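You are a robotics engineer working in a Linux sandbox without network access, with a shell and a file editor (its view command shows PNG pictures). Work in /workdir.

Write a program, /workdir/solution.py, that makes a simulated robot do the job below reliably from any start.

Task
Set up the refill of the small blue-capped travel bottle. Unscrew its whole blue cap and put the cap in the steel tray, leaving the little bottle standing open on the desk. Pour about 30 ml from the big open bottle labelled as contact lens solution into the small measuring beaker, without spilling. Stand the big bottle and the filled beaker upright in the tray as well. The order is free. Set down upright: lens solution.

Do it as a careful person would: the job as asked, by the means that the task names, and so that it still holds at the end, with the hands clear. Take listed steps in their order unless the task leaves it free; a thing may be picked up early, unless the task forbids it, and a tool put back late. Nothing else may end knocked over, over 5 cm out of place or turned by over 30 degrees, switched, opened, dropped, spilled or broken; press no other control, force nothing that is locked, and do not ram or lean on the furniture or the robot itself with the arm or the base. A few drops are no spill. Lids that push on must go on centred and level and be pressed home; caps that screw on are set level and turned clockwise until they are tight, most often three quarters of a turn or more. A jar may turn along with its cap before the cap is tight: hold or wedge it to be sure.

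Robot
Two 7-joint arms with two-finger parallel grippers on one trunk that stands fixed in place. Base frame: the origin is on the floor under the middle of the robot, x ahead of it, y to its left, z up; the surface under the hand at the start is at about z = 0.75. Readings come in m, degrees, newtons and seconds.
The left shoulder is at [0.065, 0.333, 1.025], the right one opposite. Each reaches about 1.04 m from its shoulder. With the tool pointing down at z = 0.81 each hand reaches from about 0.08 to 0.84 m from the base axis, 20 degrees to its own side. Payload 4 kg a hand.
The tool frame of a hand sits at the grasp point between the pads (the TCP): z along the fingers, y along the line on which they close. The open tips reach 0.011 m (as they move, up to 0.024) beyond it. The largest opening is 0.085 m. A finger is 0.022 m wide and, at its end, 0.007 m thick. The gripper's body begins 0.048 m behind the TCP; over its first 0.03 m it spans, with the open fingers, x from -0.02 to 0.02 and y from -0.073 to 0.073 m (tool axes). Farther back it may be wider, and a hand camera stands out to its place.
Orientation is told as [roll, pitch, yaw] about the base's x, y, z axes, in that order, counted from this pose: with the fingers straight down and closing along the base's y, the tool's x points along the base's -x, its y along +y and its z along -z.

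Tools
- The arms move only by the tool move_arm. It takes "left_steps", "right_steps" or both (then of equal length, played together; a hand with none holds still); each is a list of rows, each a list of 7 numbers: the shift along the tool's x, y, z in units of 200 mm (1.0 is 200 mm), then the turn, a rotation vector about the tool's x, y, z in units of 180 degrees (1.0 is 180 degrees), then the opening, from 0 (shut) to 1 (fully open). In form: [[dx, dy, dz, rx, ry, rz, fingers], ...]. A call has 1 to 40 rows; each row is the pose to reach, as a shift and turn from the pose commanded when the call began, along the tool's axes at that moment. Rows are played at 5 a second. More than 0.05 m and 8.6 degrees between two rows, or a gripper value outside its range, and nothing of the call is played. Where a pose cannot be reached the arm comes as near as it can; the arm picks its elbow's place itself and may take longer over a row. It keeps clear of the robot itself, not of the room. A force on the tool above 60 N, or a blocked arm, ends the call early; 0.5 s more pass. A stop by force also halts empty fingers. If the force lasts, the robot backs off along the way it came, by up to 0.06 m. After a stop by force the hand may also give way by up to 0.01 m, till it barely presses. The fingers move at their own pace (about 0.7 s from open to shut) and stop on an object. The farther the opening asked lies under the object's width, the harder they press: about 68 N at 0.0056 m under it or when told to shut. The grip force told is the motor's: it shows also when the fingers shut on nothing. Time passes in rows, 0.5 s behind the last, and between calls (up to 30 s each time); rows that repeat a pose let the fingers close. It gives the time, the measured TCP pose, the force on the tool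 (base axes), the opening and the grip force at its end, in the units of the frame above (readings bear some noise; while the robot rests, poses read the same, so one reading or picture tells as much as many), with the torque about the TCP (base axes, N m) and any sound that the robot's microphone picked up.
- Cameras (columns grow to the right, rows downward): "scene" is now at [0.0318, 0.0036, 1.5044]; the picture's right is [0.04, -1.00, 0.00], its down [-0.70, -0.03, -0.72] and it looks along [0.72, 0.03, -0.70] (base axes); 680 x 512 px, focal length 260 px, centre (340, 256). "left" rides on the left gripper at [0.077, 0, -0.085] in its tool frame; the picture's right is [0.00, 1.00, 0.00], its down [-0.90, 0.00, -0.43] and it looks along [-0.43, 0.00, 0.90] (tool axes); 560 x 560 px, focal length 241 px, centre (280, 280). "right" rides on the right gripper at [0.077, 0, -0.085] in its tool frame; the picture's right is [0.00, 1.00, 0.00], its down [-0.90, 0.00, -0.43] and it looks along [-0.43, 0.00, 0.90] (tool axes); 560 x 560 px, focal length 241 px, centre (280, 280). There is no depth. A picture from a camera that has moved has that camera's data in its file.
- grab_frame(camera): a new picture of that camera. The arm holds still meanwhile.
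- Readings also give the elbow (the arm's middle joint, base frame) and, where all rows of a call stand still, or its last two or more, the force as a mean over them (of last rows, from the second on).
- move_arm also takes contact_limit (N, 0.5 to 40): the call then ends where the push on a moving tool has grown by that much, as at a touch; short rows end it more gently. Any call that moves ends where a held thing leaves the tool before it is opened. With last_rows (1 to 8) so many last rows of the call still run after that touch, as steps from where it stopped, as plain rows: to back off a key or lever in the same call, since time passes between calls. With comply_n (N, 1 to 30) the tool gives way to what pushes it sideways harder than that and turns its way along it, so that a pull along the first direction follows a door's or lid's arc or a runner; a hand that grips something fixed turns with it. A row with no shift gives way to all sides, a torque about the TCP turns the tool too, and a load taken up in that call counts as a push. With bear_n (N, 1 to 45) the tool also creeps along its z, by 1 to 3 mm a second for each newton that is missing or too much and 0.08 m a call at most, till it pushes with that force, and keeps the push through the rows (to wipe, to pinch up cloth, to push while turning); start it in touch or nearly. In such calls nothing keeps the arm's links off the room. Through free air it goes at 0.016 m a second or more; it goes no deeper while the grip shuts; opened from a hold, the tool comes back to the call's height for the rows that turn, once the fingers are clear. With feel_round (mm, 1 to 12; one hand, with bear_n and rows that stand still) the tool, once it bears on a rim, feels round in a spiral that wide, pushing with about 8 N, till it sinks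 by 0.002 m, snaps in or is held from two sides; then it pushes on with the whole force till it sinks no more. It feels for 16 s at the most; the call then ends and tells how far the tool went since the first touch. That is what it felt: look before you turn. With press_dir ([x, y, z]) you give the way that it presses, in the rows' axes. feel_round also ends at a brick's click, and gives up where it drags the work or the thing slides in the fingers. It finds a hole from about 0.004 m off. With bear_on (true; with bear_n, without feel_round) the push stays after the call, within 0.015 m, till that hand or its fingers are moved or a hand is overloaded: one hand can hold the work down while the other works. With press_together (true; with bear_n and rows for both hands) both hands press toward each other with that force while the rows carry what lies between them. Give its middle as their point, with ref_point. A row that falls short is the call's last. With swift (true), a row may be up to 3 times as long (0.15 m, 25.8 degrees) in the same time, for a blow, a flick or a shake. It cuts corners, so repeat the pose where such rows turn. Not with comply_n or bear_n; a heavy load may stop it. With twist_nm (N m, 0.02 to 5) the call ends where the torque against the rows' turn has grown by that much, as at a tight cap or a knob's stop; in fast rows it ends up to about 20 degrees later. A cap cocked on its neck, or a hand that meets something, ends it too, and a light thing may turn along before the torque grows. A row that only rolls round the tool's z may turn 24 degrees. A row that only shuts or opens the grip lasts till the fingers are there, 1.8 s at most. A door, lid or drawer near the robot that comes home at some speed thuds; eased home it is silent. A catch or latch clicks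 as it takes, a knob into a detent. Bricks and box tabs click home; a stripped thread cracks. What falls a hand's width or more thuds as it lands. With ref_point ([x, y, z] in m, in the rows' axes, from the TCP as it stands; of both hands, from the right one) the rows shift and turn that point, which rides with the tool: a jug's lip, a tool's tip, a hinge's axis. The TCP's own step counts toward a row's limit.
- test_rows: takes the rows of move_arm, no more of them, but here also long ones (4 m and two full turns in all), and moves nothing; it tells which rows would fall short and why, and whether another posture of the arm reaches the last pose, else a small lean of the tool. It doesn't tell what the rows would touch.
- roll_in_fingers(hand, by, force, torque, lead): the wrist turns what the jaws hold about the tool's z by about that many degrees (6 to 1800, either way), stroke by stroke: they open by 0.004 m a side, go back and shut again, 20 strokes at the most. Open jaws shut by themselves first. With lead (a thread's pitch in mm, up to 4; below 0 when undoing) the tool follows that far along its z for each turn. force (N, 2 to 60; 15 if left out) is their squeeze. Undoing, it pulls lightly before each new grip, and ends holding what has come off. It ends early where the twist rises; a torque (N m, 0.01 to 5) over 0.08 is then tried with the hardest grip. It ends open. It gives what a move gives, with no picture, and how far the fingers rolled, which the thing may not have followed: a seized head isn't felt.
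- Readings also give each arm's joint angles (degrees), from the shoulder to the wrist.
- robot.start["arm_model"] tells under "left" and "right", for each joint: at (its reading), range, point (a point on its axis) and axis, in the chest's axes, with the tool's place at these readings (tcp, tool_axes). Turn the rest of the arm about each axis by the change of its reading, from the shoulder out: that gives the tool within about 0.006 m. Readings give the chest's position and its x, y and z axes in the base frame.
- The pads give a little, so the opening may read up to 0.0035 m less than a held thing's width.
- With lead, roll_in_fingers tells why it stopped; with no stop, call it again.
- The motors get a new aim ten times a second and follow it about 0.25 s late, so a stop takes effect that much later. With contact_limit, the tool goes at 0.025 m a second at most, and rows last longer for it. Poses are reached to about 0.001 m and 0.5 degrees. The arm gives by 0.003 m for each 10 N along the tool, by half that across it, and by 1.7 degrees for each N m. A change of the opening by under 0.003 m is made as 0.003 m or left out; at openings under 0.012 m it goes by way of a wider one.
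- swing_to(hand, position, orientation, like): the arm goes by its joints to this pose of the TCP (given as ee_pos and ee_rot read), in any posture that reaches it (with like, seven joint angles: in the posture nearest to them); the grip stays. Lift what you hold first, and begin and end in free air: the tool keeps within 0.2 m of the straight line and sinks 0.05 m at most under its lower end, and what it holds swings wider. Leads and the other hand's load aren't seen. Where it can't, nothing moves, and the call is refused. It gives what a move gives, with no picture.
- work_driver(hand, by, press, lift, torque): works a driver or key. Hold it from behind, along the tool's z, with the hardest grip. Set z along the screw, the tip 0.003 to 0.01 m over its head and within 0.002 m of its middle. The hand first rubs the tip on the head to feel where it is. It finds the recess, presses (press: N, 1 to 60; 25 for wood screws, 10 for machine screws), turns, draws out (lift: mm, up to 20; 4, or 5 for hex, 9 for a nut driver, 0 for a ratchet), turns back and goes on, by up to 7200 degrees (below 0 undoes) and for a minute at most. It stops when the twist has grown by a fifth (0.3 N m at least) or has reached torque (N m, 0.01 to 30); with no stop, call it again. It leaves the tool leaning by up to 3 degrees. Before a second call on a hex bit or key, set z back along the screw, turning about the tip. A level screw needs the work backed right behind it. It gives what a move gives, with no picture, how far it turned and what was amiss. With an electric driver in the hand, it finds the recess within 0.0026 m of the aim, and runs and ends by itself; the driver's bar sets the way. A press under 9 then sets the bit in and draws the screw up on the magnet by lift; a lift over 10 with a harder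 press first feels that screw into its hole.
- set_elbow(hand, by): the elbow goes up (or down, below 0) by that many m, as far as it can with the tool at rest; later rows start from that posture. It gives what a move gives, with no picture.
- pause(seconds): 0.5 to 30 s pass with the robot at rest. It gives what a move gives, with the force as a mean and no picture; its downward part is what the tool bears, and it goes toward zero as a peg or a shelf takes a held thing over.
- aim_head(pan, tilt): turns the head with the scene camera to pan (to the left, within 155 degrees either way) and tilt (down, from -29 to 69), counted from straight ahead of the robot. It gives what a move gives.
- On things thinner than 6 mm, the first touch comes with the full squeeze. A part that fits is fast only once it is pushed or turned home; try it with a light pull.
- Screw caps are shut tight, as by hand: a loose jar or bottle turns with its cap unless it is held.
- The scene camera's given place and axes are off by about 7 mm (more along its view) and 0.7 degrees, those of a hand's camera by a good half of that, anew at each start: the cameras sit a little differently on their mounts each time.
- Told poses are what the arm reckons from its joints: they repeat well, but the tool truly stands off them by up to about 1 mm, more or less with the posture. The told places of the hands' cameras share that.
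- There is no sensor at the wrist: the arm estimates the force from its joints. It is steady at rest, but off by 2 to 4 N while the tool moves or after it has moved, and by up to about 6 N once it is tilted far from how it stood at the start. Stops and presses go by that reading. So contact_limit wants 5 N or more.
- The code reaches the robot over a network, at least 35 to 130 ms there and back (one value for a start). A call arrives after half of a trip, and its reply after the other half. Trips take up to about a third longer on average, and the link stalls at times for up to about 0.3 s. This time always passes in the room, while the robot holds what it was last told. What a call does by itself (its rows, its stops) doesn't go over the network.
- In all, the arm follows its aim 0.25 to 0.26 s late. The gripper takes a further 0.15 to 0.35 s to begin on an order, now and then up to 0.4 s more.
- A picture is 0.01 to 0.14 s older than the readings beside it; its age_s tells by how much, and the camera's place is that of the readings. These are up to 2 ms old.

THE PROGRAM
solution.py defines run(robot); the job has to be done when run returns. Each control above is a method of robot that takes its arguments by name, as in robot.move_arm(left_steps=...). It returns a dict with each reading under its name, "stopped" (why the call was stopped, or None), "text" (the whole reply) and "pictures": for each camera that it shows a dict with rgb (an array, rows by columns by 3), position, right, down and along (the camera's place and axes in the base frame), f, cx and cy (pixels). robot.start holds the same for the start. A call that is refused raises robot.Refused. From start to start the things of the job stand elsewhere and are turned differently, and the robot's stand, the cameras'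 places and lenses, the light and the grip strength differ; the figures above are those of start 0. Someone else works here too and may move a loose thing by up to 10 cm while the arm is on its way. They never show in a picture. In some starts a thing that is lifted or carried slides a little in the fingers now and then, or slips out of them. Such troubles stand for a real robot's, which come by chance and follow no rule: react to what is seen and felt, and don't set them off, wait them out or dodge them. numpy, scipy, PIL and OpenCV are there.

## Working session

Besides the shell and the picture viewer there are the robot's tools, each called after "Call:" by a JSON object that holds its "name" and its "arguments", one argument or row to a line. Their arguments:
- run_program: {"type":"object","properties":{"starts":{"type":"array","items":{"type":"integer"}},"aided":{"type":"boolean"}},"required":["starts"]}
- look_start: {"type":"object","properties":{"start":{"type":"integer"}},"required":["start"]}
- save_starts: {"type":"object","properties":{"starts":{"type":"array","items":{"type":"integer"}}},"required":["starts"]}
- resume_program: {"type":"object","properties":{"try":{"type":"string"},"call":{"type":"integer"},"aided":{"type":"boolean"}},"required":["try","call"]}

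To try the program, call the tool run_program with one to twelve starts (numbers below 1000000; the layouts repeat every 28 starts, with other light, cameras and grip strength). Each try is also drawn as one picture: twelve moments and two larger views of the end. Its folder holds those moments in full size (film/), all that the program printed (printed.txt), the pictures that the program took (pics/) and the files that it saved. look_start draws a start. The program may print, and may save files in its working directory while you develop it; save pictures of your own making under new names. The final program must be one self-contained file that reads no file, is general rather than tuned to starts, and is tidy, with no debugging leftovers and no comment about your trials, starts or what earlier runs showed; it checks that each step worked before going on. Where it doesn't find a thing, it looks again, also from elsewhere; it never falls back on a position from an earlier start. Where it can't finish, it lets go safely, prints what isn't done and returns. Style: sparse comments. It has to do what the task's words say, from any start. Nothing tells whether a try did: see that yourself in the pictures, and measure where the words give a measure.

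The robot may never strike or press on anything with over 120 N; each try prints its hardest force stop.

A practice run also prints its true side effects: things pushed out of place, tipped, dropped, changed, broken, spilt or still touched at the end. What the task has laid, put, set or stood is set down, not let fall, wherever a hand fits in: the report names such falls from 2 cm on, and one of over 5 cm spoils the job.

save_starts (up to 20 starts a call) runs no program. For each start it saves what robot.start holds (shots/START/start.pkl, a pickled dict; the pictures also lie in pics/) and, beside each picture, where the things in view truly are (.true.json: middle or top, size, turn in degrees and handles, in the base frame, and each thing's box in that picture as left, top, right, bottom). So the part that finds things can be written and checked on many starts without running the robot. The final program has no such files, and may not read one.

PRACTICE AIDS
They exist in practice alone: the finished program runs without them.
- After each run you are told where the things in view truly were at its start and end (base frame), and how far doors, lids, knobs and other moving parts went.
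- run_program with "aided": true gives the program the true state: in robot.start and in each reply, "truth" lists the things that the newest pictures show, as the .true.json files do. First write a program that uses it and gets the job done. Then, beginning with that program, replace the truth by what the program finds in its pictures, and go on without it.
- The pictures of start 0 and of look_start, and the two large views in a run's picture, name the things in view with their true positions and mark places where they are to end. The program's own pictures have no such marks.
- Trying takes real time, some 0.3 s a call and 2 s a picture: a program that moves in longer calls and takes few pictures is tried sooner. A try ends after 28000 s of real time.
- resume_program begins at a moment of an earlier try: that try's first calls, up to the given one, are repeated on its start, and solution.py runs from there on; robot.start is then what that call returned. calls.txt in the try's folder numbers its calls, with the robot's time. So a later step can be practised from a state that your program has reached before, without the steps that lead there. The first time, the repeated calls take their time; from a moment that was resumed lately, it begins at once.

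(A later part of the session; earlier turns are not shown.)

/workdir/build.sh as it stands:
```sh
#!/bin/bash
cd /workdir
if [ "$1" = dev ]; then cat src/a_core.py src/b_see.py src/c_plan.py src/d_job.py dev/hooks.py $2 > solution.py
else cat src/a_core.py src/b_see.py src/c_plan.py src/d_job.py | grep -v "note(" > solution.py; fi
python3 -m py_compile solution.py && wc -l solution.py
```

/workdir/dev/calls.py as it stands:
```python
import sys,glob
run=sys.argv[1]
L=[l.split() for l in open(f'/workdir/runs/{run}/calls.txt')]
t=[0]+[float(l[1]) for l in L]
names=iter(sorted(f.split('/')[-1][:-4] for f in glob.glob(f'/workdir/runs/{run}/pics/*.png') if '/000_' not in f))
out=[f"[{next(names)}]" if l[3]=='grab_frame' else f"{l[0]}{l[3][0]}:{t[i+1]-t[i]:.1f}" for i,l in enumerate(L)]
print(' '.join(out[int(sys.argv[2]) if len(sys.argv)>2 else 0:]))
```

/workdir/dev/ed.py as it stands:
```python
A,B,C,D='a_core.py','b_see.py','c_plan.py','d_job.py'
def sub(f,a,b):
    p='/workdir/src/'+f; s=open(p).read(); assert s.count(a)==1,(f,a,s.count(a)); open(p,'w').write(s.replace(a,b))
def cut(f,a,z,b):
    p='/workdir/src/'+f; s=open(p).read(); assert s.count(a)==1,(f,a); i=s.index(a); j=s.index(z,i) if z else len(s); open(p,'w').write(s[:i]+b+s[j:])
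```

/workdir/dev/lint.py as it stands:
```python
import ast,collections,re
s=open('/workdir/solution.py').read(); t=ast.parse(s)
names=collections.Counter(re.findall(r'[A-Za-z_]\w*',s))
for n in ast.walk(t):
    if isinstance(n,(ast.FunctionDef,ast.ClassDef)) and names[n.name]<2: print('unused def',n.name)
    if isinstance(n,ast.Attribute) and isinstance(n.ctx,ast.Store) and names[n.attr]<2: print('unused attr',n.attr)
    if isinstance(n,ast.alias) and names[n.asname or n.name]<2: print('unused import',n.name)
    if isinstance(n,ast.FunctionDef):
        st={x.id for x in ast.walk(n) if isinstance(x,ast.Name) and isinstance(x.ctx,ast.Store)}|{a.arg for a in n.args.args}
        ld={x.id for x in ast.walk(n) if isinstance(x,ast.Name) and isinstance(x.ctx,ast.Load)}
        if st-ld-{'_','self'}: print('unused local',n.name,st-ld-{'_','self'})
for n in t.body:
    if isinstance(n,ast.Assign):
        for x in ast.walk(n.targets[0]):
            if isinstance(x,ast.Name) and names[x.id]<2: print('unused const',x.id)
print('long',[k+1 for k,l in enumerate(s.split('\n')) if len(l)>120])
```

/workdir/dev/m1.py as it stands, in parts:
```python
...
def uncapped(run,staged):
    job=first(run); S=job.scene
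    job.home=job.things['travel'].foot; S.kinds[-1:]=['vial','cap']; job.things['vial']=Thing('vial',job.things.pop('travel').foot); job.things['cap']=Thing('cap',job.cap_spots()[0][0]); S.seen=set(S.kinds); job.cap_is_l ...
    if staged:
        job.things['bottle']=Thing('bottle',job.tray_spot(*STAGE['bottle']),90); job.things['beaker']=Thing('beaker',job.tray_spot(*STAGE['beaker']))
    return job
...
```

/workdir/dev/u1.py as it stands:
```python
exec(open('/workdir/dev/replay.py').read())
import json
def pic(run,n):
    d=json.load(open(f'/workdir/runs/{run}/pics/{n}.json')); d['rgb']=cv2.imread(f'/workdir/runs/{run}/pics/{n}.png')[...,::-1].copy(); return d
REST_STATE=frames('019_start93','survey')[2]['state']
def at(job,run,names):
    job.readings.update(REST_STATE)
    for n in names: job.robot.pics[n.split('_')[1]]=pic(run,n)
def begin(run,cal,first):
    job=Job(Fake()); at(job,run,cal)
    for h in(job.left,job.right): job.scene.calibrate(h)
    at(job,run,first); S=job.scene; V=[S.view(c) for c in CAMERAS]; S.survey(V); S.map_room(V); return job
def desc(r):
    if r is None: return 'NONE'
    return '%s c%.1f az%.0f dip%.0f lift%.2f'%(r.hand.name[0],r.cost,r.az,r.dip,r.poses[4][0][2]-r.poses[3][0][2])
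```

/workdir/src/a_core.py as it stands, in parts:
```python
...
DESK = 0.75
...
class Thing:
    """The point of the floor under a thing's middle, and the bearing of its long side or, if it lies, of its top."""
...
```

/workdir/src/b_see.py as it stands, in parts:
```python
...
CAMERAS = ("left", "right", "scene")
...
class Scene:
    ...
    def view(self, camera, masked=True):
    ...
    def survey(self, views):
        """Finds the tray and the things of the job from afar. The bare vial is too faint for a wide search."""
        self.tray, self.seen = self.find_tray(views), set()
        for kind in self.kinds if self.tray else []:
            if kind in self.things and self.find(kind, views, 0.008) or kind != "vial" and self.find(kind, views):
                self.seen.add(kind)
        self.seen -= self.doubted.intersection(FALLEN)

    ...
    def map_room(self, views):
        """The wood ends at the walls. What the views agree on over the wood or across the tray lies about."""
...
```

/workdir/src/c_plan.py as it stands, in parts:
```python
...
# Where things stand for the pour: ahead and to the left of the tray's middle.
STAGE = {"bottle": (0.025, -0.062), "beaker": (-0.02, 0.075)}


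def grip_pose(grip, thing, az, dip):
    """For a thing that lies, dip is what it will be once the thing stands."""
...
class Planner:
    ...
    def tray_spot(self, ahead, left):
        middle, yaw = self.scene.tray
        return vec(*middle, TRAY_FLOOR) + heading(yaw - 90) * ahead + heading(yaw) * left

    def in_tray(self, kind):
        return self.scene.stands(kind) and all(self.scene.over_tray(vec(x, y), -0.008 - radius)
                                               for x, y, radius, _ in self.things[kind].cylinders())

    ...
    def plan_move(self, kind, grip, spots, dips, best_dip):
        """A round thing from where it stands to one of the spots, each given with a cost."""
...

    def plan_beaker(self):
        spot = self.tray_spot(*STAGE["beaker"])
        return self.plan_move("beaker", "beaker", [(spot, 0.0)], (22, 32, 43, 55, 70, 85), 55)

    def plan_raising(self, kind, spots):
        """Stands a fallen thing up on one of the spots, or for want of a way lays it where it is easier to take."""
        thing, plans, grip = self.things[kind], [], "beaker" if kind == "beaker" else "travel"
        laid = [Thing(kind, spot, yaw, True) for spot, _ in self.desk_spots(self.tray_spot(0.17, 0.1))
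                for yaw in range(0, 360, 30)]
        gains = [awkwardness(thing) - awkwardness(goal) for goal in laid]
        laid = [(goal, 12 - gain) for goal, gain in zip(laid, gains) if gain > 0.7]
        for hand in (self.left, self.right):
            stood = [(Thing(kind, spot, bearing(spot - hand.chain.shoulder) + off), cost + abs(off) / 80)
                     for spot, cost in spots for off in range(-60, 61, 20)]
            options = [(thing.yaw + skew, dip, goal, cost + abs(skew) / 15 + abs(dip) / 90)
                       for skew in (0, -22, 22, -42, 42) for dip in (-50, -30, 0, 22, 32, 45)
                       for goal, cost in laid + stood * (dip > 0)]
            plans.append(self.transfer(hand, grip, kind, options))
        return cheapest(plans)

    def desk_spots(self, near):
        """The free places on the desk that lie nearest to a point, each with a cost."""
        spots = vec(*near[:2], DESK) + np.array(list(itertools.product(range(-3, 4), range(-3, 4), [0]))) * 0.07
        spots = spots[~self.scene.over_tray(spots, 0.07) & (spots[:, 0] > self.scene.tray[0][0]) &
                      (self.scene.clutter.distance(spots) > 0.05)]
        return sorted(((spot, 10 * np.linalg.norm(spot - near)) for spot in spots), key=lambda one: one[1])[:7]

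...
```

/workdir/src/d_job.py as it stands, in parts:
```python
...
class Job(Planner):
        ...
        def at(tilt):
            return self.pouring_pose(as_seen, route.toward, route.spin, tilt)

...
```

```bash
cd /workdir/dev; cat > n1.py <<'EOF'
from m1 import *
run='037_start127'
job=uncapped(run,True)
at(job,run,['303_left','304_right','305_scene']); S=job.scene
job.things['beaker']=Thing('beaker',(0.602,-0.286,DESK))
V=[S.view(c) for c in CAMERAS]; S.survey(V); S.map_room(V)
print(S.tray,{k:(t.foot.round(3),round(t.yaw),t.lying) for k,t in job.things.items()},S.seen)
t0=time.time(); print(desc(job.plan_beaker()),time.time()-t0)
for near in ((0.17,0.1),(0.17,-0.05),(0.14,0.0)):
    spots=job.desk_spots(job.tray_spot(*near)); print([(s[:2].round(2),round(c,1)) for s,c in spots])
    t0=time.time(); r=job.plan_move('beaker','beaker',spots,(22,32,43,55,70,85),55); print(near,desc(r),r and r.goal.foot,time.time()-t0)
# higher lifts
EOF
python3 n1.py; python3 calls.py 037_start127 | head -150 | tail -110
```

```text
(array([0.52, 0.01]), np.float64(89.93692305278034)) {'bottle': (array([ 0.55, -0.06,  0.75]), 94, False), 'beaker': (array([ 0.6 , -0.29,  0.75]), 0, False), 'vial': (array([0.88, 0.11, 0.75]), 0, False), 'cap': (array([ 0.48, -0.03,  0.75]), 0, False)} {'bottle', 'beaker', 'cap', 'vial'}
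NONE 10.336808919906616
[(array([0.69, 0.11]), np.float64(0.0)), (array([0.69, 0.04]), np.float64(0.7)), (array([0.69, 0.18]), np.float64(0.7)), (array([0.76, 0.11]), np.float64(0.7)), (array([0.76, 0.04]), np.float64(1.0)), (array([0.76, 0.18]), np.float64(1.0)), (array([0.69, 0.25]), np.float64(1.4))]
(0.17, 0.1) r c2.2 az5 dip55 lift0.05 [0.76 0.04 0.75] 20.47902536392212
[(array([ 0.69, -0.04]), np.float64(0.0)), (array([ 0.76, -0.04]), np.float64(0.7)), (array([ 0.69, -0.11]), np.float64(0.7)), (array([0.69, 0.03]), np.float64(0.7)), (array([0.76, 0.03]), np.float64(1.0)), (array([ 0.69, -0.18]), np.float64(1.4)), (array([0.69, 0.1 ]), np.float64(1.4))]
(0.17, -0.05) r c1.5 az5 dip70 lift0.05 [ 0.76 -0.04  0.75] 21.652875423431396
[(array([0.73, 0.01]), np.float64(0.7)), (array([ 0.73, -0.06]), np.float64(1.0)), (array([0.73, 0.08]), np.float64(1.0)), (array([0.8 , 0.01]), np.float64(1.4)), (array([0.73, 0.15]), np.float64(1.6)), (array([0.8 , 0.08]), np.float64(1.6)), (array([0.8 , 0.15]), np.float64(2.0))]
(0.14, 0.0) r c1.7 az17 dip70 lift0.05 [0.73 0.01 0.75] 12.926368713378906
1s:3.1 2s:2.4 3s:2.8 4s:2.6 5a:1.1 [008_left] [009_right] [010_left] [011_right] [012_scene] 11m:24.8 12s:2.4 13s:2.5 14m:0.8 [019_right] 16m:1.1 [021_right] [022_left] [023_scene] 20m:3.8 21m:1.8 22m:1.9 [028_scene] 24m:2.4 25m:2.9 26m:1.0 27m:2.2 [034_scene] 29m:2.5 30m:2.1 31m:1.4 32m:1.4 [040_right] [041_left] [042_scene] 36m:1.2 37s:2.1 38s:2.0 39m:1.4 [048_left] [049_right] [050_scene] 43m:6.6 44s:2.6 45s:2.6 46m:2.2 [057_left] 48m:1.2 49m:0.9 [060_left] 51m:3.1 52m:1.8 [064_left] 54m:1.6 [066_left] 56m:2.4 [069_left] 58m:2.4 [071_left] 60m:2.3 [073_left] 62m:1.0 [076_left] 64m:1.8 65s:3.6 66s:4.0 67s:3.4 68m:1.0 [083_left] [084_right] 71m:4.9 72m:1.6 73m:2.4 74m:2.2 75m:2.9 76m:1.0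 77m:1.6 78m:2.2 79m:1.2 80m:2.2 81m:1.6 82m:2.2 83m:1.6 84m:2.2 85m:1.6 86m:2.3 87m:1.4 88m:2.2 89m:1.6 90m:2.1 91m:1.4 92m:2.2 93m:1.6 94m:2.2 95m:1.2 96m:0.8 97m:1.3 98m:2.2 99m:1.8 100m:2.2 101m:1.2 102m:0.9 103m:1.4 104m:2.1 105m:1.6 106m:2.2 107m:1.4 108m:4.2 [131_scene] 110m:12.5 111m:1.6 112m:1.7 113m:1.4 114m:1.4 [138_right] 116m:3.0 117m:1.0 118s:3.1 119s:3.0 120s:2.9 121m:1.6 122m:2.2 123m:2.3 124m:1.0 125m:2.2 126m:2.2 127m:2.6 128m:1.6 129m:1.4 [155_left] 131m:2.7 132s:2.8 133s:2.6 134m:1.4 [161_left] [162_right] [163_scene] 138m:9.1 139s:2.5 140s:2.6 141m:2.0 [169_left] 143m:2.0 [171_left] 145m:3.9 146m:2.1 [174_left] 148m:1.6 [176_left] [177_scene] 151m:2.4 152m:2.4 [180_left] 154m:2.4 155m:2.6 156m:1.5 157m:1.4 158m:1.4 159m:2.2 160s:2.7 161s:2.6 [190_left] [191_right] [192_scene] 165s:5.5 166s:2.3 167m:1.6 [196_left] 169m:1.7 170s:4.3 171m:1.6 [201_left] 173m:1.6 174s:3.0 175s:2.7 176s:4.0 177m:1.6 [207_right] 179m:1.7 180s:3.2 [211_scene] 182m:25.5 183s:3.8 184s:3.7 185m:1.8 [217_right] 187m:1.1 [219_right] 189m:3.3 190m:2.1 [222_right] 192m:1.6 [224_right] [225_scene] 195m:3.3 [227_right] 197m:3.3 [229_right] 199m:3.1 [231_right] 201m:3.2 [233_right] [234_scene] 204m:2.2 205m:1.3 206m:1.2 207m:1.5 208m:1.6 [240_right] [241_left] [242_scene] 212m:3.1 213m:1.1 214s:2.9 215s:2.6 216m:2.1 [248_left] [249_right] [250_scene] 220s:5.4 221s:2.5 222m:1.7 [254_left] 224m:1.8 225s:4.2 226s:3.8 227m:1.7 [259_left] 229m:1.6 230s:4.1 231s:3.9 232s:2.7 233m:1.6 [266_right] 235m:1.7 236s:2.7 [269_scene] 238m:19.0 239s:3.1 240s:3.1 241m:2.1 [275_left] 243m:1.2 [277_left] 245m:3.5 246m:2.1 [280_left] 248m:1.8 [282_left] [283_scene] 251m:3.6 [285_left] 253m:3.1 [287_left] 255m:3.2 [289_left] 257m:3.1 [291_left] [292_scene] 260m:2.4 261m:2.6 262m:2.0 263m:1.4 264m:1.0 [298_left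] 266m:2.3 267s:2.9 268s:2.4 269m:1.4 [303_left] [304_right] [305_scene]
```

View /workdir/runs/037_start127/pics/305_scene.png

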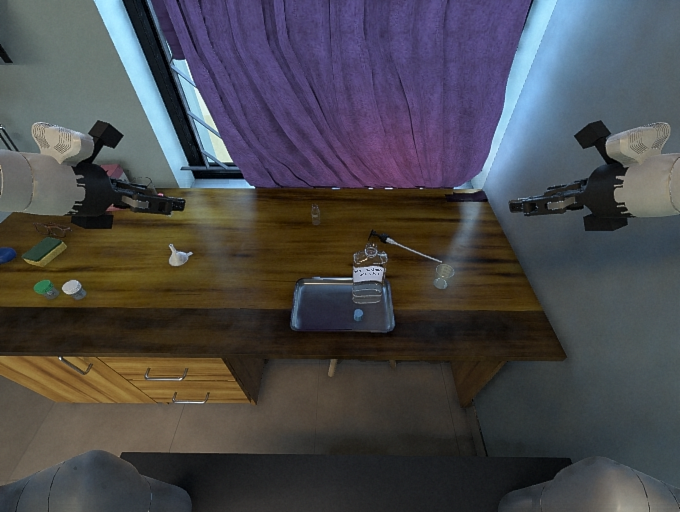

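```bash
cd /workdir/dev; python3 - <<'EOF'
from ed import *
sub(C,'''    def plan_beaker(self):
        spot = self.tray_spot(*STAGE["beaker"])
        return self.plan_move("beaker", "beaker", [(spot, 0.0)], (22, 32, 43, 55, 70, 85), 55)
''','''    def plan_beaker(self):
        """Into the tray or, for want of a way there, nearer to the open ground behind it."""
        dips, behind = (22, 32, 43, 55, 70, 85), self.tray_spot(*OPEN_GROUND)
        off = np.linalg.norm(self.things["beaker"].foot - behind)
        nearer = [(spot, cost + 9) for spot, cost in self.desk_spots(behind)
                  if np.linalg.norm(spot - behind) < off - 0.05]
        return (self.plan_move("beaker", "beaker", [(self.tray_spot(*STAGE["beaker"]), 0.0)], dips, 55) or
                self.plan_move("beaker", "beaker", nearer[:4], dips, 55))
''')
sub(C,'''STAGE = {"bottle": (0.025, -0.062), "beaker": (-0.02, 0.075)}
''','''STAGE = {"bottle": (0.025, -0.062), "beaker": (-0.02, 0.075)}
# Where both hands get at a thing easily, counted in the same way.
OPEN_GROUND = (0.17, 0.1)
''')
sub(C,'self.desk_spots(self.tray_spot(0.17, 0.1))','self.desk_spots(self.tray_spot(*OPEN_GROUND))')
EOF
cd ..; ./build.sh; python3 dev/lint.py; cd dev; cat > n2.py <<'EOF'
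from m1 import *
run='037_start127'
job=uncapped(run,True)
at(job,run,['303_left','304_right','305_scene']); S=job.scene
job.things['beaker']=Thing('beaker',(0.602,-0.286,DESK))
V=[S.view(c) for c in CAMERAS]; S.survey(V); S.map_room(V)
for x,y in ((0.602,-0.286),(0.5,-0.25),(0.7,-0.3),(0.85,-0.2),(0.6,-0.15),(0.45,0.25),(0.9,0.3)):
  job.things['beaker']=Thing('beaker',(x,y,DESK)); out=[]; t0=time.time()
  for k in range(4):
    r=job.plan_beaker()
    if not r: out.append('NONE'); break
    out.append(desc(r)+' ->%s'%r.goal.foot[:2]); job.things['beaker']=r.goal
    if job.in_tray('beaker'): break
  print((x,y),' | '.join(out),'%.0fs'%(time.time()-t0),flush=True)
EOF
python3 n2.py
```

```text
1616 solution.py
unused def run
long []
(0.602, -0.286) l c12.7 az-73 dip55 lift0.05 ->[0.76 0.11] | r c0.8 az21 dip55 lift0.05 ->[0.5  0.09] 23s
(0.5, -0.25) NONE 26s
(0.7, -0.3) l c12.0 az-45 dip55 lift0.08 ->[0.69 0.11] | r c0.7 az23 dip55 lift0.05 ->[0.5  0.09] 24s
(0.85, -0.2) l c7.5 az-58 dip32 lift0.08 ->[0.5  0.09] 6s
(0.6, -0.15) r c15.8 az79 dip55 lift0.11 ->[0.76 0.11] | r c0.8 az21 dip55 lift0.05 ->[0.5  0.09] 22s
(0.45, 0.25) r c0.7 az44 dip55 lift0.05 ->[0.5  0.09] 5s
(0.9, 0.3) l c0.8 az-2 dip55 lift0.05 ->[0.5  0.09] 4s
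```

```bash
cd /workdir; cat src/b_see.py
```

```text
# Mixes of red, green and blue in which edges are looked for.
PALE = ((0.0, 0.3, 0.7),)
COLOUR, FAINT = (((gain, 0.0, 0.0), (0.0, gain, 0.0), (0.0, 0.0, gain)) for gain in (0.6, 1.4))


def section(z, a, b, n, power=2.0):
    """Points round a level superellipse."""
    c, s = a * np.cos(np.arange(n) * 2 * np.pi / n), b * np.sin(np.arange(n) * 2 * np.pi / n)
    scale = (np.abs(c / a) ** power + np.abs(s / b) ** power) ** (-1 / power)
    return np.column_stack([c * scale, s * scale, np.full(n, z)])


def loop(points):
    """A short wire through each point of a closed line."""
    tangents = np.roll(points, -1, 0) - np.roll(points, 1, 0)
    return np.stack([points - tangents * 0.05, points + tangents * 0.05], 1)


def line(start, end, n):
    points = np.linspace(start, end, n + 1, axis=-2)
    return np.stack([points[..., :-1, :], points[..., 1:, :]], -2)


def pad_wires(half):
    one = np.concatenate([line((0.0095, half + 0.0005, 0.0093), (0.0095, half + 0.005, 0.0093), 4),
                          line((0.007, half, 0.0103), (-0.006, half, 0.0103), 6),
                          line((-0.0105, half, 0.005), (-0.0105, half, -0.022), 10),
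                          line((0.0105, half + 0.0067, 0.006), (0.0105, half + 0.0067, -0.001), 3)])
    return np.concatenate([one, one * [1, -1, 1]])


def climb(score, start, steps, reach=2, rounds=3):
    """The best place near start and its score: a grid of so many steps each way, then finer ones."""
    best = np.array(start, float)
    for k in range(rounds):
        spans = [np.arange(-n, n + 1) * step / 2 ** k if step else [0.0]
                 for step, n in zip(steps, np.broadcast_to(1 if k else reach, len(steps)))]
        tried = best + np.array(list(itertools.product(*spans)))
        values = np.concatenate([score(tried[at:at + 4000]) for at in range(0, len(tried), 4000)])
        best = tried[values.argmax()]
    return best, float(values.max())


class View:
    """A picture, its camera, and maps of its edges, bright lines and tints. What balls hide is blanked."""

    def __init__(self, picture, position, balls=()):
        self.rgb, self.position, self.maps = picture["rgb"].astype(np.float32), position, {}
        self.axes = np.column_stack([picture["right"], picture["down"], picture["along"]])
        self.f, self.centre = picture["f"], np.float32([picture["cx"], picture["cy"]]) - 0.5
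        self.free = self.past(balls)

    def past(self, balls):
        """One where the camera looks past all the balls, else nought."""
        height, width = self.rgb.shape[:2]
        pixels = np.dstack(np.meshgrid(np.arange(1.5, width, 4), np.arange(1.5, height, 4)))
        rays = np.dstack([(pixels - self.centre) / self.f, np.ones(pixels.shape[:2])]) @ self.axes.T
        rays /= np.linalg.norm(rays, axis=2, keepdims=True)
        free = np.ones(rays.shape[:2], np.float32)
        for *centre, radius in balls:
            away = centre - self.position
            if away @ away > 1.5 * radius ** 2:
                free[rays @ away > np.sqrt(away @ away - radius ** 2)] = 0
        return cv2.resize(free, (width, height))

    def without(self, balls):
        blanked = copy.copy(self)
        blanked.free, blanked.maps = self.free * self.past(balls), {}
        return blanked

    def pixels(self, local):
        return self.centre + np.float32(self.f) * local[..., :2] / np.maximum(local[..., 2:], np.float32(0.01))

    def sample(self, image, points):
        """Values of a map at a table of points in the base frame."""
        return cv2.remap(image, self.pixels(np.float32((points - self.position) @ self.axes)), None, cv2.INTER_LINEAR)

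    def map(self, make, *arguments):
        if (make, arguments) not in self.maps:
            self.maps[make, arguments] = make(self, *arguments)
        return self.maps[make, arguments]

    def edges(self, blur, mixes):
        """How strongly and which way the picture steps at each pixel, as a doubled angle."""
        tensor = 0
        for mix in mixes:
            grey = cv2.GaussianBlur(self.rgb @ np.float32(mix), (0, 0), 0.6)
            gx, gy = cv2.Scharr(grey, -1, 1, 0) / 32, cv2.Scharr(grey, -1, 0, 1) / 32
            tensor = tensor + np.dstack([gx * gx - gy * gy, 2 * gx * gy, gx * gx + gy * gy])
        tensor = cv2.GaussianBlur(tensor, (0, 0), blur)
        contrast = (tensor[..., 2] + cv2.GaussianBlur(tensor[..., 2], (0, 0), 2 * blur + 1)) / 2 + 6
        return tensor * np.float32([1, 1, 0]) * (self.free / contrast)[..., None]

    def ridges(self, blur):
        """Like edges, for thin bright lines."""
        grey = cv2.GaussianBlur(self.rgb @ np.float32(PALE[0]), (0, 0), blur)
        xx, yy, xy = (cv2.Sobel(grey, -1, *order) * (-blur ** 2 / 4) for order in ((2, 0), (0, 2), (1, 1)))
        contrast = np.sqrt(cv2.GaussianBlur(xx * xx + yy * yy + 2 * xy * xy, (0, 0), 3 * blur)) + 3
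        return np.dstack([(xx - yy) / 2, xy, (xx + yy) / 2]) * (self.free / contrast)[..., None]

    def tint(self):
        """Blue against red: low on wood, about nought on glass and steel, high on the cap."""
        red, green, blue = np.moveaxis(np.log(cv2.GaussianBlur(self.rgb, (0, 0), 0.7) + 4), -1, 0)
        return 0.6 * blue + 0.4 * green - red

    def spots(self):
        """One on small things that are not wood, else nought; wide glare doesn't count."""
        tint = self.map(View.tint)
        ground = cv2.morphologyEx(cv2.medianBlur(tint, 5), cv2.MORPH_OPEN, np.ones((27, 27), np.uint8))
        return np.float32((tint > -0.55) & (tint > cv2.blur(ground, (9, 9)) + 0.2))

    def streaks(self):
        """High on and beside thin bright things."""
        grey = np.log(cv2.GaussianBlur(self.rgb[..., 1], (0, 0), 0.6) + 30)
        return cv2.dilate(cv2.morphologyEx(grey, cv2.MORPH_TOPHAT, np.ones((5, 5))), None)


class Sight:
    """Compares a view with a model at many poses; each method gives one mean for each pose."""

    def __init__(self, view, feet, axes, blur):
        self.view, self.blur, self.on_steel = view, blur, feet[:, 2] > (DESK + TRAY_FLOOR) / 2
        self.turns = np.float32(np.swapaxes(axes, -1, -2) @ view.axes)
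        self.shifts = np.float32((feet - view.position) @ view.axes)[:, None]
        self.eye = -(self.turns @ np.swapaxes(self.shifts, 1, 2))[..., 0]

    def within(self, origin, axes):
        """The same for a model that has this origin and these axes in the poses."""
        moved = copy.copy(self)
        moved.shifts, moved.turns = self.shifts + np.float32([origin]) @ self.turns, np.float32(axes.T) @ self.turns
        moved.eye = np.float32((self.eye - origin) @ axes)
        return moved

    def pixels(self, points):
        return self.view.pixels(np.float32(points) @ self.turns + self.shifts)

    def along(self, image, wires):
        first, last = self.pixels(wires[..., 0, :]), self.pixels(wires[..., 1, :])
        dx, dy = np.moveaxis(last - first, -1, 0)
        a, b, c = np.moveaxis(cv2.remap(image, (first + last) / 2, None, cv2.INTER_LINEAR), -1, 0)
        return (c + (a * (dy * dy - dx * dx) - 2 * b * dx * dy) / (dx * dx + dy * dy + 1e-9)).mean(-1)

    def edge(self, wires, mixes=PALE):
        return self.along(self.view.map(View.edges, self.blur, mixes), wires)

    def ridge(self, wires, thickness=0.0):
        width = thickness * self.view.f / np.linalg.norm(self.eye[len(self.eye) // 2] - wires.mean((0, 1)))
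        return self.along(self.view.map(View.ridges, round(2 * max(self.blur + 0.2, 0.45 * width)) / 2), wires)

    def tints(self, points):
        pixels, images = self.pixels(points), (self.view.map(View.tint), self.view.free)
        return [cv2.remap(image, pixels, None, cv2.INTER_LINEAR) for image in images]

    def tint(self, points, low, high):
        """The share of the points that lie on a tint above the ramp from low to high."""
        tint, free = self.tints(points)
        return (np.clip((tint - low) / (high - low), 0, 1) * free + (1 - free) / 2).mean(-1)

    def paler(self, inner, outer):
        """The share of the inner points that are nearer to grey than their outer ones, less that of the others."""
        (inside, free), (outside, also_free) = self.tints(inner), self.tints(outer)
        paling = (outside - inside) * outside / (0.17 * outside ** 2 + 0.008)
        return (np.clip(paling, -1, 1) * free * also_free).mean(-1)

    def bluer(self, inner, outer):
        """The share of the outer points that the inner ones outdo in blue, if these are blue at all."""
        (inside, free), (outside, also_free) = self.tints(inner), self.tints(outer)
        inside = inside.mean(-1, keepdims=True)
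        share = (np.clip((inside - outside) / 0.25, 0, 1) * also_free + (1 - also_free) / 2).mean(-1)
        return share * np.clip((inside[:, 0] + 0.05) / 0.5, 0, 1) * free.mean(-1)

    def sides(self, lower, upper, n):
        """The two lines that bound, from here, the wall between two sections."""
        across = (self.eye[:, :1] * upper[:, 1] - self.eye[:, 1:2] * upper[:, 0]) / \
            ((self.eye[:, :2] ** 2).sum(1, keepdims=True) - self.eye[:, :2] @ upper[:, :2].T + 1e-9)
        return np.concatenate([line(lower[k], upper[k], n) for k in (across.argmin(1), across.argmax(1))], 1)

    def half(self, points, side):
        """The half of a section that bounds a bottom (1) or a top (-1) from here."""
        middle = (self.eye[:, :2] @ points[:, :2].T * side * np.sign(self.eye[:, 2:] - points[0, 2])).argmax(1)
        return loop(points)[(middle[:, None] + np.arange(-len(points) // 4, len(points) // 4 + 1)) % len(points)]

    def halo(self, z, radius, n=10):
        """Points on a circle round the axis that faces the camera."""
        toward = self.eye - UP * z
        across = np.cross(toward, UP) + 1e-6
        basis = np.stack([across, np.cross(toward, across)], 1)
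        return section(0, radius, radius, n)[:, :2] @ (basis / np.linalg.norm(basis, axis=2, keepdims=True)) + UP * z


def flask(z, n=32):
    return section(z, 0.0407, 0.0215, n, 3.6)


def circle(z, radius, n=24):
    return section(z, radius, radius, n)


def neck_match(s):
    rings = ((0.5, flask(0.17), 0.0018), (0.3, circle(0.192, 0.0141), 0.0022), (0.2, circle(0.185, 0.0128), 0.0018))
    return sum(weight * s.ridge(loop(ring), thickness) for weight, ring, thickness in rings)


def bottle_match(s):
    walls, base = s.sides(flask(0.01), flask(0.16), 7), s.half(flask(0.003, 16), 1)
    return 0.6 * neck_match(s) + 0.3 * s.edge(walls) + 0.1 * s.edge(base)


def rim_match(s):
    return s.ridge(loop(circle(0.0623, 0.0245, 32)))


def beaker_match(s):
    outline = s.edge(s.sides(circle(0.004, 0.021), circle(0.056, 0.0247), 4)) + s.edge(loop(circle(0.001, 0.0203, 16)))
    return 0.5 * rim_match(s) + 0.25 * outline + 0.3 * (s.tint(s.halo(0.031, 0.012, 6), -0.7, -0.3) - 1)


def blue_match(s, bottom):
    lower, upper = circle(bottom, 0.0115), circle(bottom + 0.0255, 0.0115)
    outline = np.concatenate([s.sides(lower, upper, 5), s.half(lower, 1), s.half(upper, -1)], 1)
    inside, outside = s.halo(bottom + 0.013, 0.006, 6), s.halo(bottom + 0.013, 0.024)
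    return 0.5 * s.edge(outline, COLOUR) + 0.6 * s.bluer(inside, outside)


def lid_match(s):
    return blue_match(s, 0.064)


def glass_match(s, neck):
    """The body of the little bottle, and its neck if that is bare. On steel only the outline shows."""
    def outline(more):
        foot, shoulder, collar, mouth = (circle(z, radius + more, 16) for z, radius in (
            (0.001 - more, 0.0137), (0.056, 0.0137), (0.066, 0.0097), (0.08 + more, 0.0097)))
        parts = [s.sides(foot, shoulder, 7), s.half(foot, 1)[:, 1:-1]]
        return np.concatenate(parts + ([s.sides(collar, mouth, 4), s.half(mouth, -1)[:, 2:-2]] if neck else []), 1)

    on_wood = 0.6 * s.edge(outline(0.0)) + 0.5 * s.paler(outline(-0.002)[:, :, 0], outline(0.003)[:, :, 0])
    return np.where(s.on_steel, 1.1 * s.edge(outline(0.0), FAINT), on_wood) if s.on_steel.any() else on_wood


def travel_match(s):
    return lid_match(s) * (0.6 + 0.4 * glass_match(s, False))


def tray_match(s):
    inside, rim, outside = (section(0.017, *np.add(TRAY_HALVES, more), 48, 14.0) for more in (-0.008, 0, 0.01))
    return 0.6 * s.edge(loop(rim), COLOUR) + 0.6 * (s.tint(inside, -0.7, -0.1) - s.tint(outside, -0.7, -0.1))


MATCHES = {"bottle": bottle_match, "beaker": beaker_match, "travel": travel_match,
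           "vial": lambda s: glass_match(s, True), "cap": lambda s: blue_match(s, 0.0)}
HELD_MATCHES = {"bottle": neck_match, "beaker": beaker_match, "travel": lid_match}


def match_for(kind, lying):
    model = Thing(kind, np.zeros(3), 0.0, lying)
    return lambda s: MATCHES[kind](s.within(model.bottom, model.axes))


def scores(view, match, poses, blur):
    """Scores for poses (x, y, z, yaw)."""
    return match(Sight(view, poses[:, :3], Rotation.from_rotvec(np.radians(poses[:, 3:]) * UP).as_matrix(), blur))


def settle(view, match, pose, height, shifts, spins, reach):
    """Fits a model to a close view, by steps of these shifts and of these turns about its top.

    Returns how far the top went, the model's axes and the score.
    """
    foot, axes = pose
    shifts, spins = np.array(shifts), np.radians(np.reshape(spins, (-1, 3)))

    def place(amounts):
        turned = Rotation.from_rotvec(amounts[:, len(shifts):] @ spins).as_matrix() @ axes
        return foot + amounts[:, :len(shifts)] @ shifts + (axes[:, 2] - turned[:, :, 2]) * height, turned

    best, steps = np.zeros(len(reach)), np.ones(len(reach))
    best, _ = climb(lambda amounts: match(Sight(view, *place(amounts), 1.6)), best, steps, reach, 1)
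    best, score = climb(lambda amounts: match(Sight(view, *place(amounts), 0.8)), best, steps / 2, 2, 3)
    return best[:len(shifts)] @ shifts, place(best[None])[1][0], score


def wood_at(views, points):
    """Where any of the views shows bare wood."""
    return np.any([(view.sample(view.map(View.tint), points) < -0.55) & (view.sample(view.free, points) > 0.9)
                   for view in views], 0)


def search(views, match, grid, yaws, wanted, play):
    """Finds the wanted cell on which the views agree best, each with some play; gives each one's pose and score."""
    step = grid[1, 0, 0] - grid[0, 0, 0]
    disc = cv2.getStructuringElement(cv2.MORPH_ELLIPSE, (2 * round(play / step) + 1,) * 2)
    cells = cv2.dilate(np.uint8(wanted), disc) > 0
    if not cells.any():
        return np.zeros((len(views), 4)), np.zeros(len(views))
    maps = np.full((len(yaws), len(views), *cells.shape), -1, np.float32)
    for (i, yaw), (j, view) in itertools.product(enumerate(yaws), enumerate(views)):
        poses = np.column_stack([grid[cells], np.full(cells.sum(), yaw)])
        maps[i, j][cells] = np.concatenate([scores(view, match, part, 0.8)
                                            for part in np.array_split(poses, len(poses) // 4000 + 1)])
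    agreed = np.array([np.mean([cv2.dilate(one, disc) for one in by_view], 0) for by_view in maps])
    i, row, column = np.unravel_index(np.where(wanted, agreed, -9).argmax(), agreed.shape)
    close = np.linalg.norm(grid - grid[row, column], axis=2) <= play + step
    steps = (step / 2, step / 2, 0, np.ptp(yaws) / len(yaws) / 3)
    found = [climb(lambda poses: scores(view, match, poses, 0.6), (*grid[close][one[close].argmax()], yaws[i]), steps)
             for view, one in zip(views, maps[i])]
    return [np.array(part) for part in zip(*found)]


def blend(poses, weights):
    """The weighted mean of poses (x, y, z, yaw) whose yaws lie close."""
    return np.average(poses, 0, np.clip(weights, 0.01, None) ** 2)


CAMERAS = ("left", "right", "scene")
# For each thing: the height of a part that is not wood coloured, and the least scores from afar and from close by.
LOOKS = {"bottle": (0.02, 0.52, 0.5), "beaker": (0.03, 0.57, 0.5), "travel": (0.077, 0.68, 0.62),
         "vial": (0.03, 0.62, 0.6), "cap": (0.013, 0.7, 0.6)}
# The heights of the beaker's millilitre marks.
MARKS = {0: 0.0017, 20: 0.017, 40: 0.0309, 60: 0.0438}


class Scene:
    """What the cameras have shown of the desk."""

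    def __init__(self, robot, hands):
        self.robot, self.hands = robot, {hand.name: hand for hand in hands}
        self.mounts, self.head_shift = dict.fromkeys(self.hands, HAND_CAMERA), None
        self.kinds, self.things, self.tray = ["bottle", "beaker", "travel"], {}, None
        self.seen, self.doubted = set(), set()
        x, y = np.meshgrid(np.arange(0.28, 1.22, 0.004), np.arange(-0.72, 0.68, 0.004), indexing="ij")
        self.grid, self.desk = np.dstack([x, y, np.full(x.shape, DESK)]), (x < 1.05) & (y > -0.5)
        self.walls = self.clutter = self.relief = Relief(self.grid, np.where(self.desk, (x > 0.4) * 0.215, np.inf))

    def view(self, camera, masked=True):
        picture = self.robot.grab_frame(camera=camera)["pictures"][camera]
        if camera in self.hands:
            p, R = self.hands[camera].pose
            position = p + R @ self.mounts[camera]
        else:
            position = np.array(picture["position"]) + (0 if self.head_shift is None else self.head_shift)
        return View(picture, position, [ball for hand in self.hands.values() for ball in hand.balls()] * masked)

    def calibrate(self, hand):
        """Finds where a hand's camera truly sits from the look of the open fingers."""
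        view, (p, R), pads = self.view(hand.name, masked=False), hand.pose, pad_wires(hand.gap / 2)
        shift = np.zeros(3)
        for blur, step, reach, rounds in ((1.5, 0.002, 8, 1), (0.6, 0.0006, 3, 4)):
            shift, _ = climb(lambda shifts: Sight(view, p - shifts @ R.T, R, blur).edge(pads, COLOUR),
                             shift, [step] * 3, reach, rounds)
        self.mounts[hand.name] = self.mounts[hand.name] + shift

    def over_tray(self, points, margin=0.0):
        return beyond_rim(self.tray, points[..., 0], points[..., 1]) < margin

    def floor_at(self, points):
        return np.where(self.over_tray(points), TRAY_FLOOR, DESK)

    def around(self, place, radius):
        return np.linalg.norm(self.grid[..., :2] - place[:2], axis=2) < radius

    def find_tray(self, views):
        """The first time, the head's view (the last one) is also shifted to agree with those of the hands."""
        bare = cv2.erode(np.uint8(~wood_at(views, self.grid)), np.ones((21, 21), np.uint8)) > 0
        wanted = bare & self.desk & self.around(vec(0.55, 0.0), 0.4) & (self.grid[..., 0] > 0.37)
        poses, marks = search(views, tray_match, self.grid, np.arange(0, 180, 7.5), wanted, 0.02)
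        note("tray", len(marks), poses, marks)
        if marks.mean() < 0.55:
            return None
        pose = blend(poses, np.append(marks[:-1], marks[-1] * (self.head_shift is not None)))
        if self.head_shift is None:
            self.head_shift = (pose - poses[-1])[:3]
            views[-1].position = views[-1].position + self.head_shift
        return pose[:2], pose[3] % 180

    def tray_has_moved(self):
        view, (middle, yaw) = self.view("scene"), self.tray
        (_, here), (pose, best) = (climb(lambda poses: scores(view, tray_match, poses, 1.0), (*middle, DESK, yaw),
                                         (0.006, 0.006, 0, 6), reach) for reach in (1, (20, 20, 0, 3)))
        note("  tray check", here, best)
        if best > here + 0.15:
            self.tray = pose[:2], pose[3] % 180
        return best > here + 0.15

    def places_for(self, kind, views, grid, lying):
        """The cells in which a thing may be: near where it was if it lies or is faint, else off the bare wood."""
        if lying or kind == "vial":
            wanted = self.around(self.things[kind].foot, 0.2)
        else:
            wanted = cv2.dilate(np.uint8(~wood_at(views, grid + UP * LOOKS[kind][0])), None) > 0
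        for other in self.seen.intersection(self.kinds[:self.kinds.index(kind)]):
            for x, y, radius, _ in self.things[other].cylinders():
                wanted &= ~self.around(vec(x, y), radius + 0.008)
        return wanted & self.desk

    def find(self, kind, views, reach=None, fallen=False):
        """Looks for a thing within reach of where it was, or else widely, there also lying if it may have fallen."""
        grid, known, found = np.dstack([self.grid[..., :2], self.floor_at(self.grid)]), self.things.get(kind), []
        for lying in [known.lying] if reach else [False] + [True] * bool(fallen and known and kind in FALLEN):
            wanted = self.around(known.foot, reach) if reach else self.places_for(kind, views, grid, lying)
            yaws = np.arange(0, 360, 15.0) if lying else np.arange(0, 180, 20.0) if kind == "bottle" else [0.0]
            poses, marks = search(views, match_for(kind, lying), grid, yaws, wanted, 0.01)
            pose = blend(poses, marks)
            found.append((marks.mean(), np.sort(marks)[-2:], Thing(kind, pose[:3], pose[3], lying)))
            note("find", kind, reach, lying, pose, marks, np.sort(marks)[-2:].mean())
        _, best_two, thing = max(found, key=lambda one: one[0])
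        least = LOOKS[kind][1]
        if best_two.mean() < least and not (reach and best_two[-1] > least + 0.05):
            return False
        if not known or np.abs(thing.foot - known.foot).max() > 0.005 or thing.lying or known.lying or \
                kind == "bottle" and abs(wrap(thing.yaw - known.yaw, 180)) > 10:
            self.things[kind] = thing
        return True

    def look_for_cap_on(self, views):
        """Takes the little bottle as capped again if the cap that was lost turns out to sit on it."""
        foot = self.things["vial"].foot
        _, marks = search(views, travel_match, self.grid, [0.0], self.around(foot, 0.012), 0.01)
        note("cap on?", marks)
        if np.sort(marks)[-2:].mean() > LOOKS["travel"][1]:
            self.kinds[-2:], self.things["travel"] = ["travel"], Thing("travel", foot)
            del self.things["vial"], self.things["cap"]

    def survey(self, views):
        """Finds the tray and the things of the job from afar. The bare vial is too faint for a wide search."""
        self.tray, self.seen = self.find_tray(views), set()
        for kind in self.kinds if self.tray else []:
            if kind in self.things and self.find(kind, views, 0.008) or kind != "vial" and self.find(kind, views):
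                self.seen.add(kind)
        self.seen -= self.doubted.intersection(FALLEN)

    def blanked(self, views):
        """The views without the tray's rim and the things seen, whose edges outshine those of clear plastic."""
        rim = section(0.012, *np.add(TRAY_HALVES, -0.003), 120, 14.0) @ turn(UP, self.tray[1]).T + (*self.tray[0], DESK)
        balls = [(*point, 0.012) for point in rim] + [ball for kind in self.seen for ball in self.things[kind].balls()]
        return [view.without(balls) for view in views]

    def hunt(self, views):
        """Looks for what is missing in closer views."""
        self.tray = self.tray or self.find_tray(views)
        for kind in self.missing() if self.tray else []:
            if self.find(kind, self.blanked(views) if kind == "vial" else views, fallen=True):
                self.seen.add(kind)
                self.doubted.discard(kind)

    def stands(self, kind):
        return kind in self.seen and not self.things[kind].lying

    def missing(self):
        return [kind for kind in self.kinds if kind not in self.seen]

    def map_room(self, views):
        """The wood ends at the walls. What the views agree on over the wood or across the tray lies about."""
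        wood, x, y = wood_at(views, self.grid), self.grid[:, 0, 0], self.grid[0, :, 1]
        back = x[wood[:, np.abs(y) < 0.35].mean(1) > 0.3].max(initial=0.9)
        right = y[wood[(x > 0.6) & (x < back - 0.05)].mean(0) > 0.3].min(initial=-0.4)
        self.desk = (x[:, None] < back - 0.02) & (y > right)
        balls = [ball + [0, 0, 0, 0.008] for kind in self.seen for ball in self.things[kind].balls()]
        seen = [view.free * view.past(balls) for view in views]
        heights, column = np.zeros(wood.shape), ~self.over_tray(self.grid, 0.02) & (x[:, None] > self.tray[0][0] - 0.06)
        for height in np.arange(0.012, 0.1, 0.01):
            points = self.grid + UP * height
            sees = np.array([view.sample(mask, points) > 0.9 for view, mask in zip(views, seen)])
            shows = np.array([cv2.dilate(view.sample(view.map(View.spots), points), None) > 0.5 for view in views])
            column &= (sees.sum(0) >= 2) & (shows | ~sees).all(0)
            bright = np.array([view.sample(view.map(View.streaks), points) > 0.2 for view in views])
            across = (sees & bright).all(0) & self.over_tray(points, -0.032) & (height < 0.045)
            heights[column | across] = height
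        self.walls, self.clutter = (Relief(self.grid, np.where(self.desk, h, np.inf)) for h in (0.0, heights))
        self.relief = self.clutter
        self.heights = heights  # note(

    def look(self, kind, camera):
        """Whether a thing still stands about where it was, by a close view or else by the other cameras."""
        thing = self.things[kind]
        spins = [UP * 4] * (kind == "bottle" or thing.lying)
        shift, axes, score = settle(self.view(camera), match_for(kind, thing.lying), (thing.foot, turn(UP, thing.yaw)),
                                    0.0, np.eye(3)[:2] * 0.002, spins, [8, 8] + [3] * len(spins))
        note("  look", kind, shift, score)
        if score < LOOKS[kind][2]:
            self.doubted.add(kind)
            return self.find(kind, [self.view(other) for other in CAMERAS if other != camera], 0.008)
        self.things[kind] = Thing(kind, thing.foot + shift, bearing(axes[:, 0]), thing.lying)
        self.doubted.discard(kind)
        return True

    def see_hold(self, hand, view=None):
        """Notes how far off its place a held thing sits; False if that can't be seen."""
        if not hand.hold.watched:
            return False
        hold, (p, R), view = hand.hold, hand.pose, view or self.view(hand.name, masked=False)
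        axes, closing = R @ hold.axes, R[:, 1]
        shifts = np.array([axes[:, 2], np.cross(closing, axes[:, 2]), closing / 2]) * 0.002
        fits = []
        for offset, reach in ((hold.offset, [4, 4, 1, 6]), (hold.axes[:, 2] * -0.02, [13, 5, 0, 4])):
            shift, turned, score = settle(view, HELD_MATCHES[hold.thing.kind], (p + R @ (hold.foot + offset), axes),
                                          hold.thing.height, shifts, [closing * 3], reach)
            pivot = Rotation.from_matrix(turned @ axes.T).as_rotvec(degrees=True) @ closing
            fits.append((score - 0.1 * len(fits), offset + shift @ R, pivot))
        score, offset, pivot = max(fits, key=lambda fit: fit[0])
        note("  hold", hold.thing.kind, offset * 1000, pivot, fits[0][0], fits[1][0])
        if score > 0.38:
            hold.offset, hold.pivot = offset, pivot
        return score > 0.38

    def centre_cap(self, camera, foot, axes):
        """The foot of the held travel bottle, as the camera over its cap sees it."""
        shift, _, score = settle(self.view(camera, masked=False), lid_match, (foot, axes), 0.0,
                                 axes.T[:2] * 0.002, [], [4, 4])
        note("  cap seen", shift @ axes * 1000, score)
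        if score < 0.45:
            raise Trouble("the cap is not under the hand")
        return foot + shift

    def gauge(self, view):
        """The millilitres in the beaker, from the highest level edge on its far wall. Notes where it stands."""
        beaker = self.things["beaker"]
        shift, _, score = settle(view, rim_match, (beaker.foot, np.eye(3)), 0.0, np.eye(3) * 0.0015, [], [7, 7, 2])
        if score < 0.55:
            self.doubted.add("beaker")
            raise Trouble("the beaker is not under the bottle")
        foot = beaker.foot + shift
        beaker.foot = vec(*foot[:2], beaker.foot[2])
        heights = np.arange(-0.004, 0.046, 0.0004)
        angles = np.radians(bearing(foot - view.position) + np.linspace(-50, 50, 41))
        radii = 0.0202 + 0.071 * heights[:, None]
        wall = foot + np.dstack([radii * np.cos(angles), radii * np.sin(angles), heights[:, None] + 0 * angles])
        wall = np.log(view.sample(cv2.GaussianBlur(view.rgb, (0, 0), 0.6), wall) + 10)
        steps = np.percentile(np.linalg.norm(ndimage.gaussian_filter(wall, (2, 2, 0), (1, 0, 0)), axis=2), 40, axis=1)
        level = heights[steps > 0.015].max(initial=0.0) - 0.0012
        note("  gauge", shift * 1000, score, level * 1000)
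        return float(np.interp(level, list(MARKS.values()), list(MARKS)))
```

```bash
cd /workdir/dev; python3 - <<'EOF'
from ed import *
cut(C,'''    def plan_beaker(self):''','''    def plan_raising''','''    def plan_beaker(self):
        """Into the tray or, for want of a way there, nearer to the open ground behind it."""
        dips, behind = (22, 32, 43, 55, 70, 85), self.tray_spot(*OPEN_GROUND)
        spots = [spot for left in (0.1, -0.12) for spot, _ in self.desk_spots(self.tray_spot(0.19, left))[:3]]
        gains = np.linalg.norm(self.things["beaker"].foot - behind) - np.linalg.norm(spots - behind, axis=1)
        nearer = [(spot, 12 - 10 * gain) for spot, gain in zip(spots, gains) if gain > 0.05]
        return (self.plan_move("beaker", "beaker", [(self.tray_spot(*STAGE["beaker"]), 0.0)], dips, 55) or
                self.plan_move("beaker", "beaker", nearer, dips, 55))

''')
EOF
cd ..; ./build.sh; python3 dev/lint.py; cd dev; python3 n2.py
```

```text
1616 solution.py
unused def run
long []
(0.602, -0.286) r c11.0 az5 dip70 lift0.05 ->[0.71 0.04] | l c0.8 az-24 dip70 lift0.05 ->[0.5  0.09] 29s
(0.5, -0.25) r c11.7 az47 dip55 lift0.05 ->[ 0.78 -0.04] | l c0.9 az-39 dip55 lift0.05 ->[0.5  0.09] 33s
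(0.7, -0.3) l c11.0 az-45 dip55 lift0.08 ->[0.71 0.11] | r c0.8 az23 dip55 lift0.05 ->[0.5  0.09] 24s
(0.85, -0.2) l c7.5 az-58 dip32 lift0.08 ->[0.5  0.09] 5s
(0.6, -0.15) r c12.7 az79 dip55 lift0.05 ->[ 0.78 -0.04] | l c0.9 az-39 dip55 lift0.05 ->[0.5  0.09] 22s
(0.45, 0.25) r c0.7 az44 dip55 lift0.05 ->[0.5  0.09] 4s
(0.9, 0.3) l c0.8 az-2 dip55 lift0.05 ->[0.5  0.09] 4s
```

```bash
cd /workdir/dev; python3 - <<'EOF'
from ed import *
sub(C,'''        gains = np.linalg.norm(self.things["beaker"].foot - behind) - np.linalg.norm(spots - behind, axis=1)
''','''        gains = [np.linalg.norm(self.things["beaker"].foot - behind) - np.linalg.norm(spot - behind) for spot in spots]
''')
EOF
cd ..; ./build.sh; python3 dev/lint.py; cp solution.py dev/final_v4.py
```

```text
1616 solution.py
unused def run
long []
```

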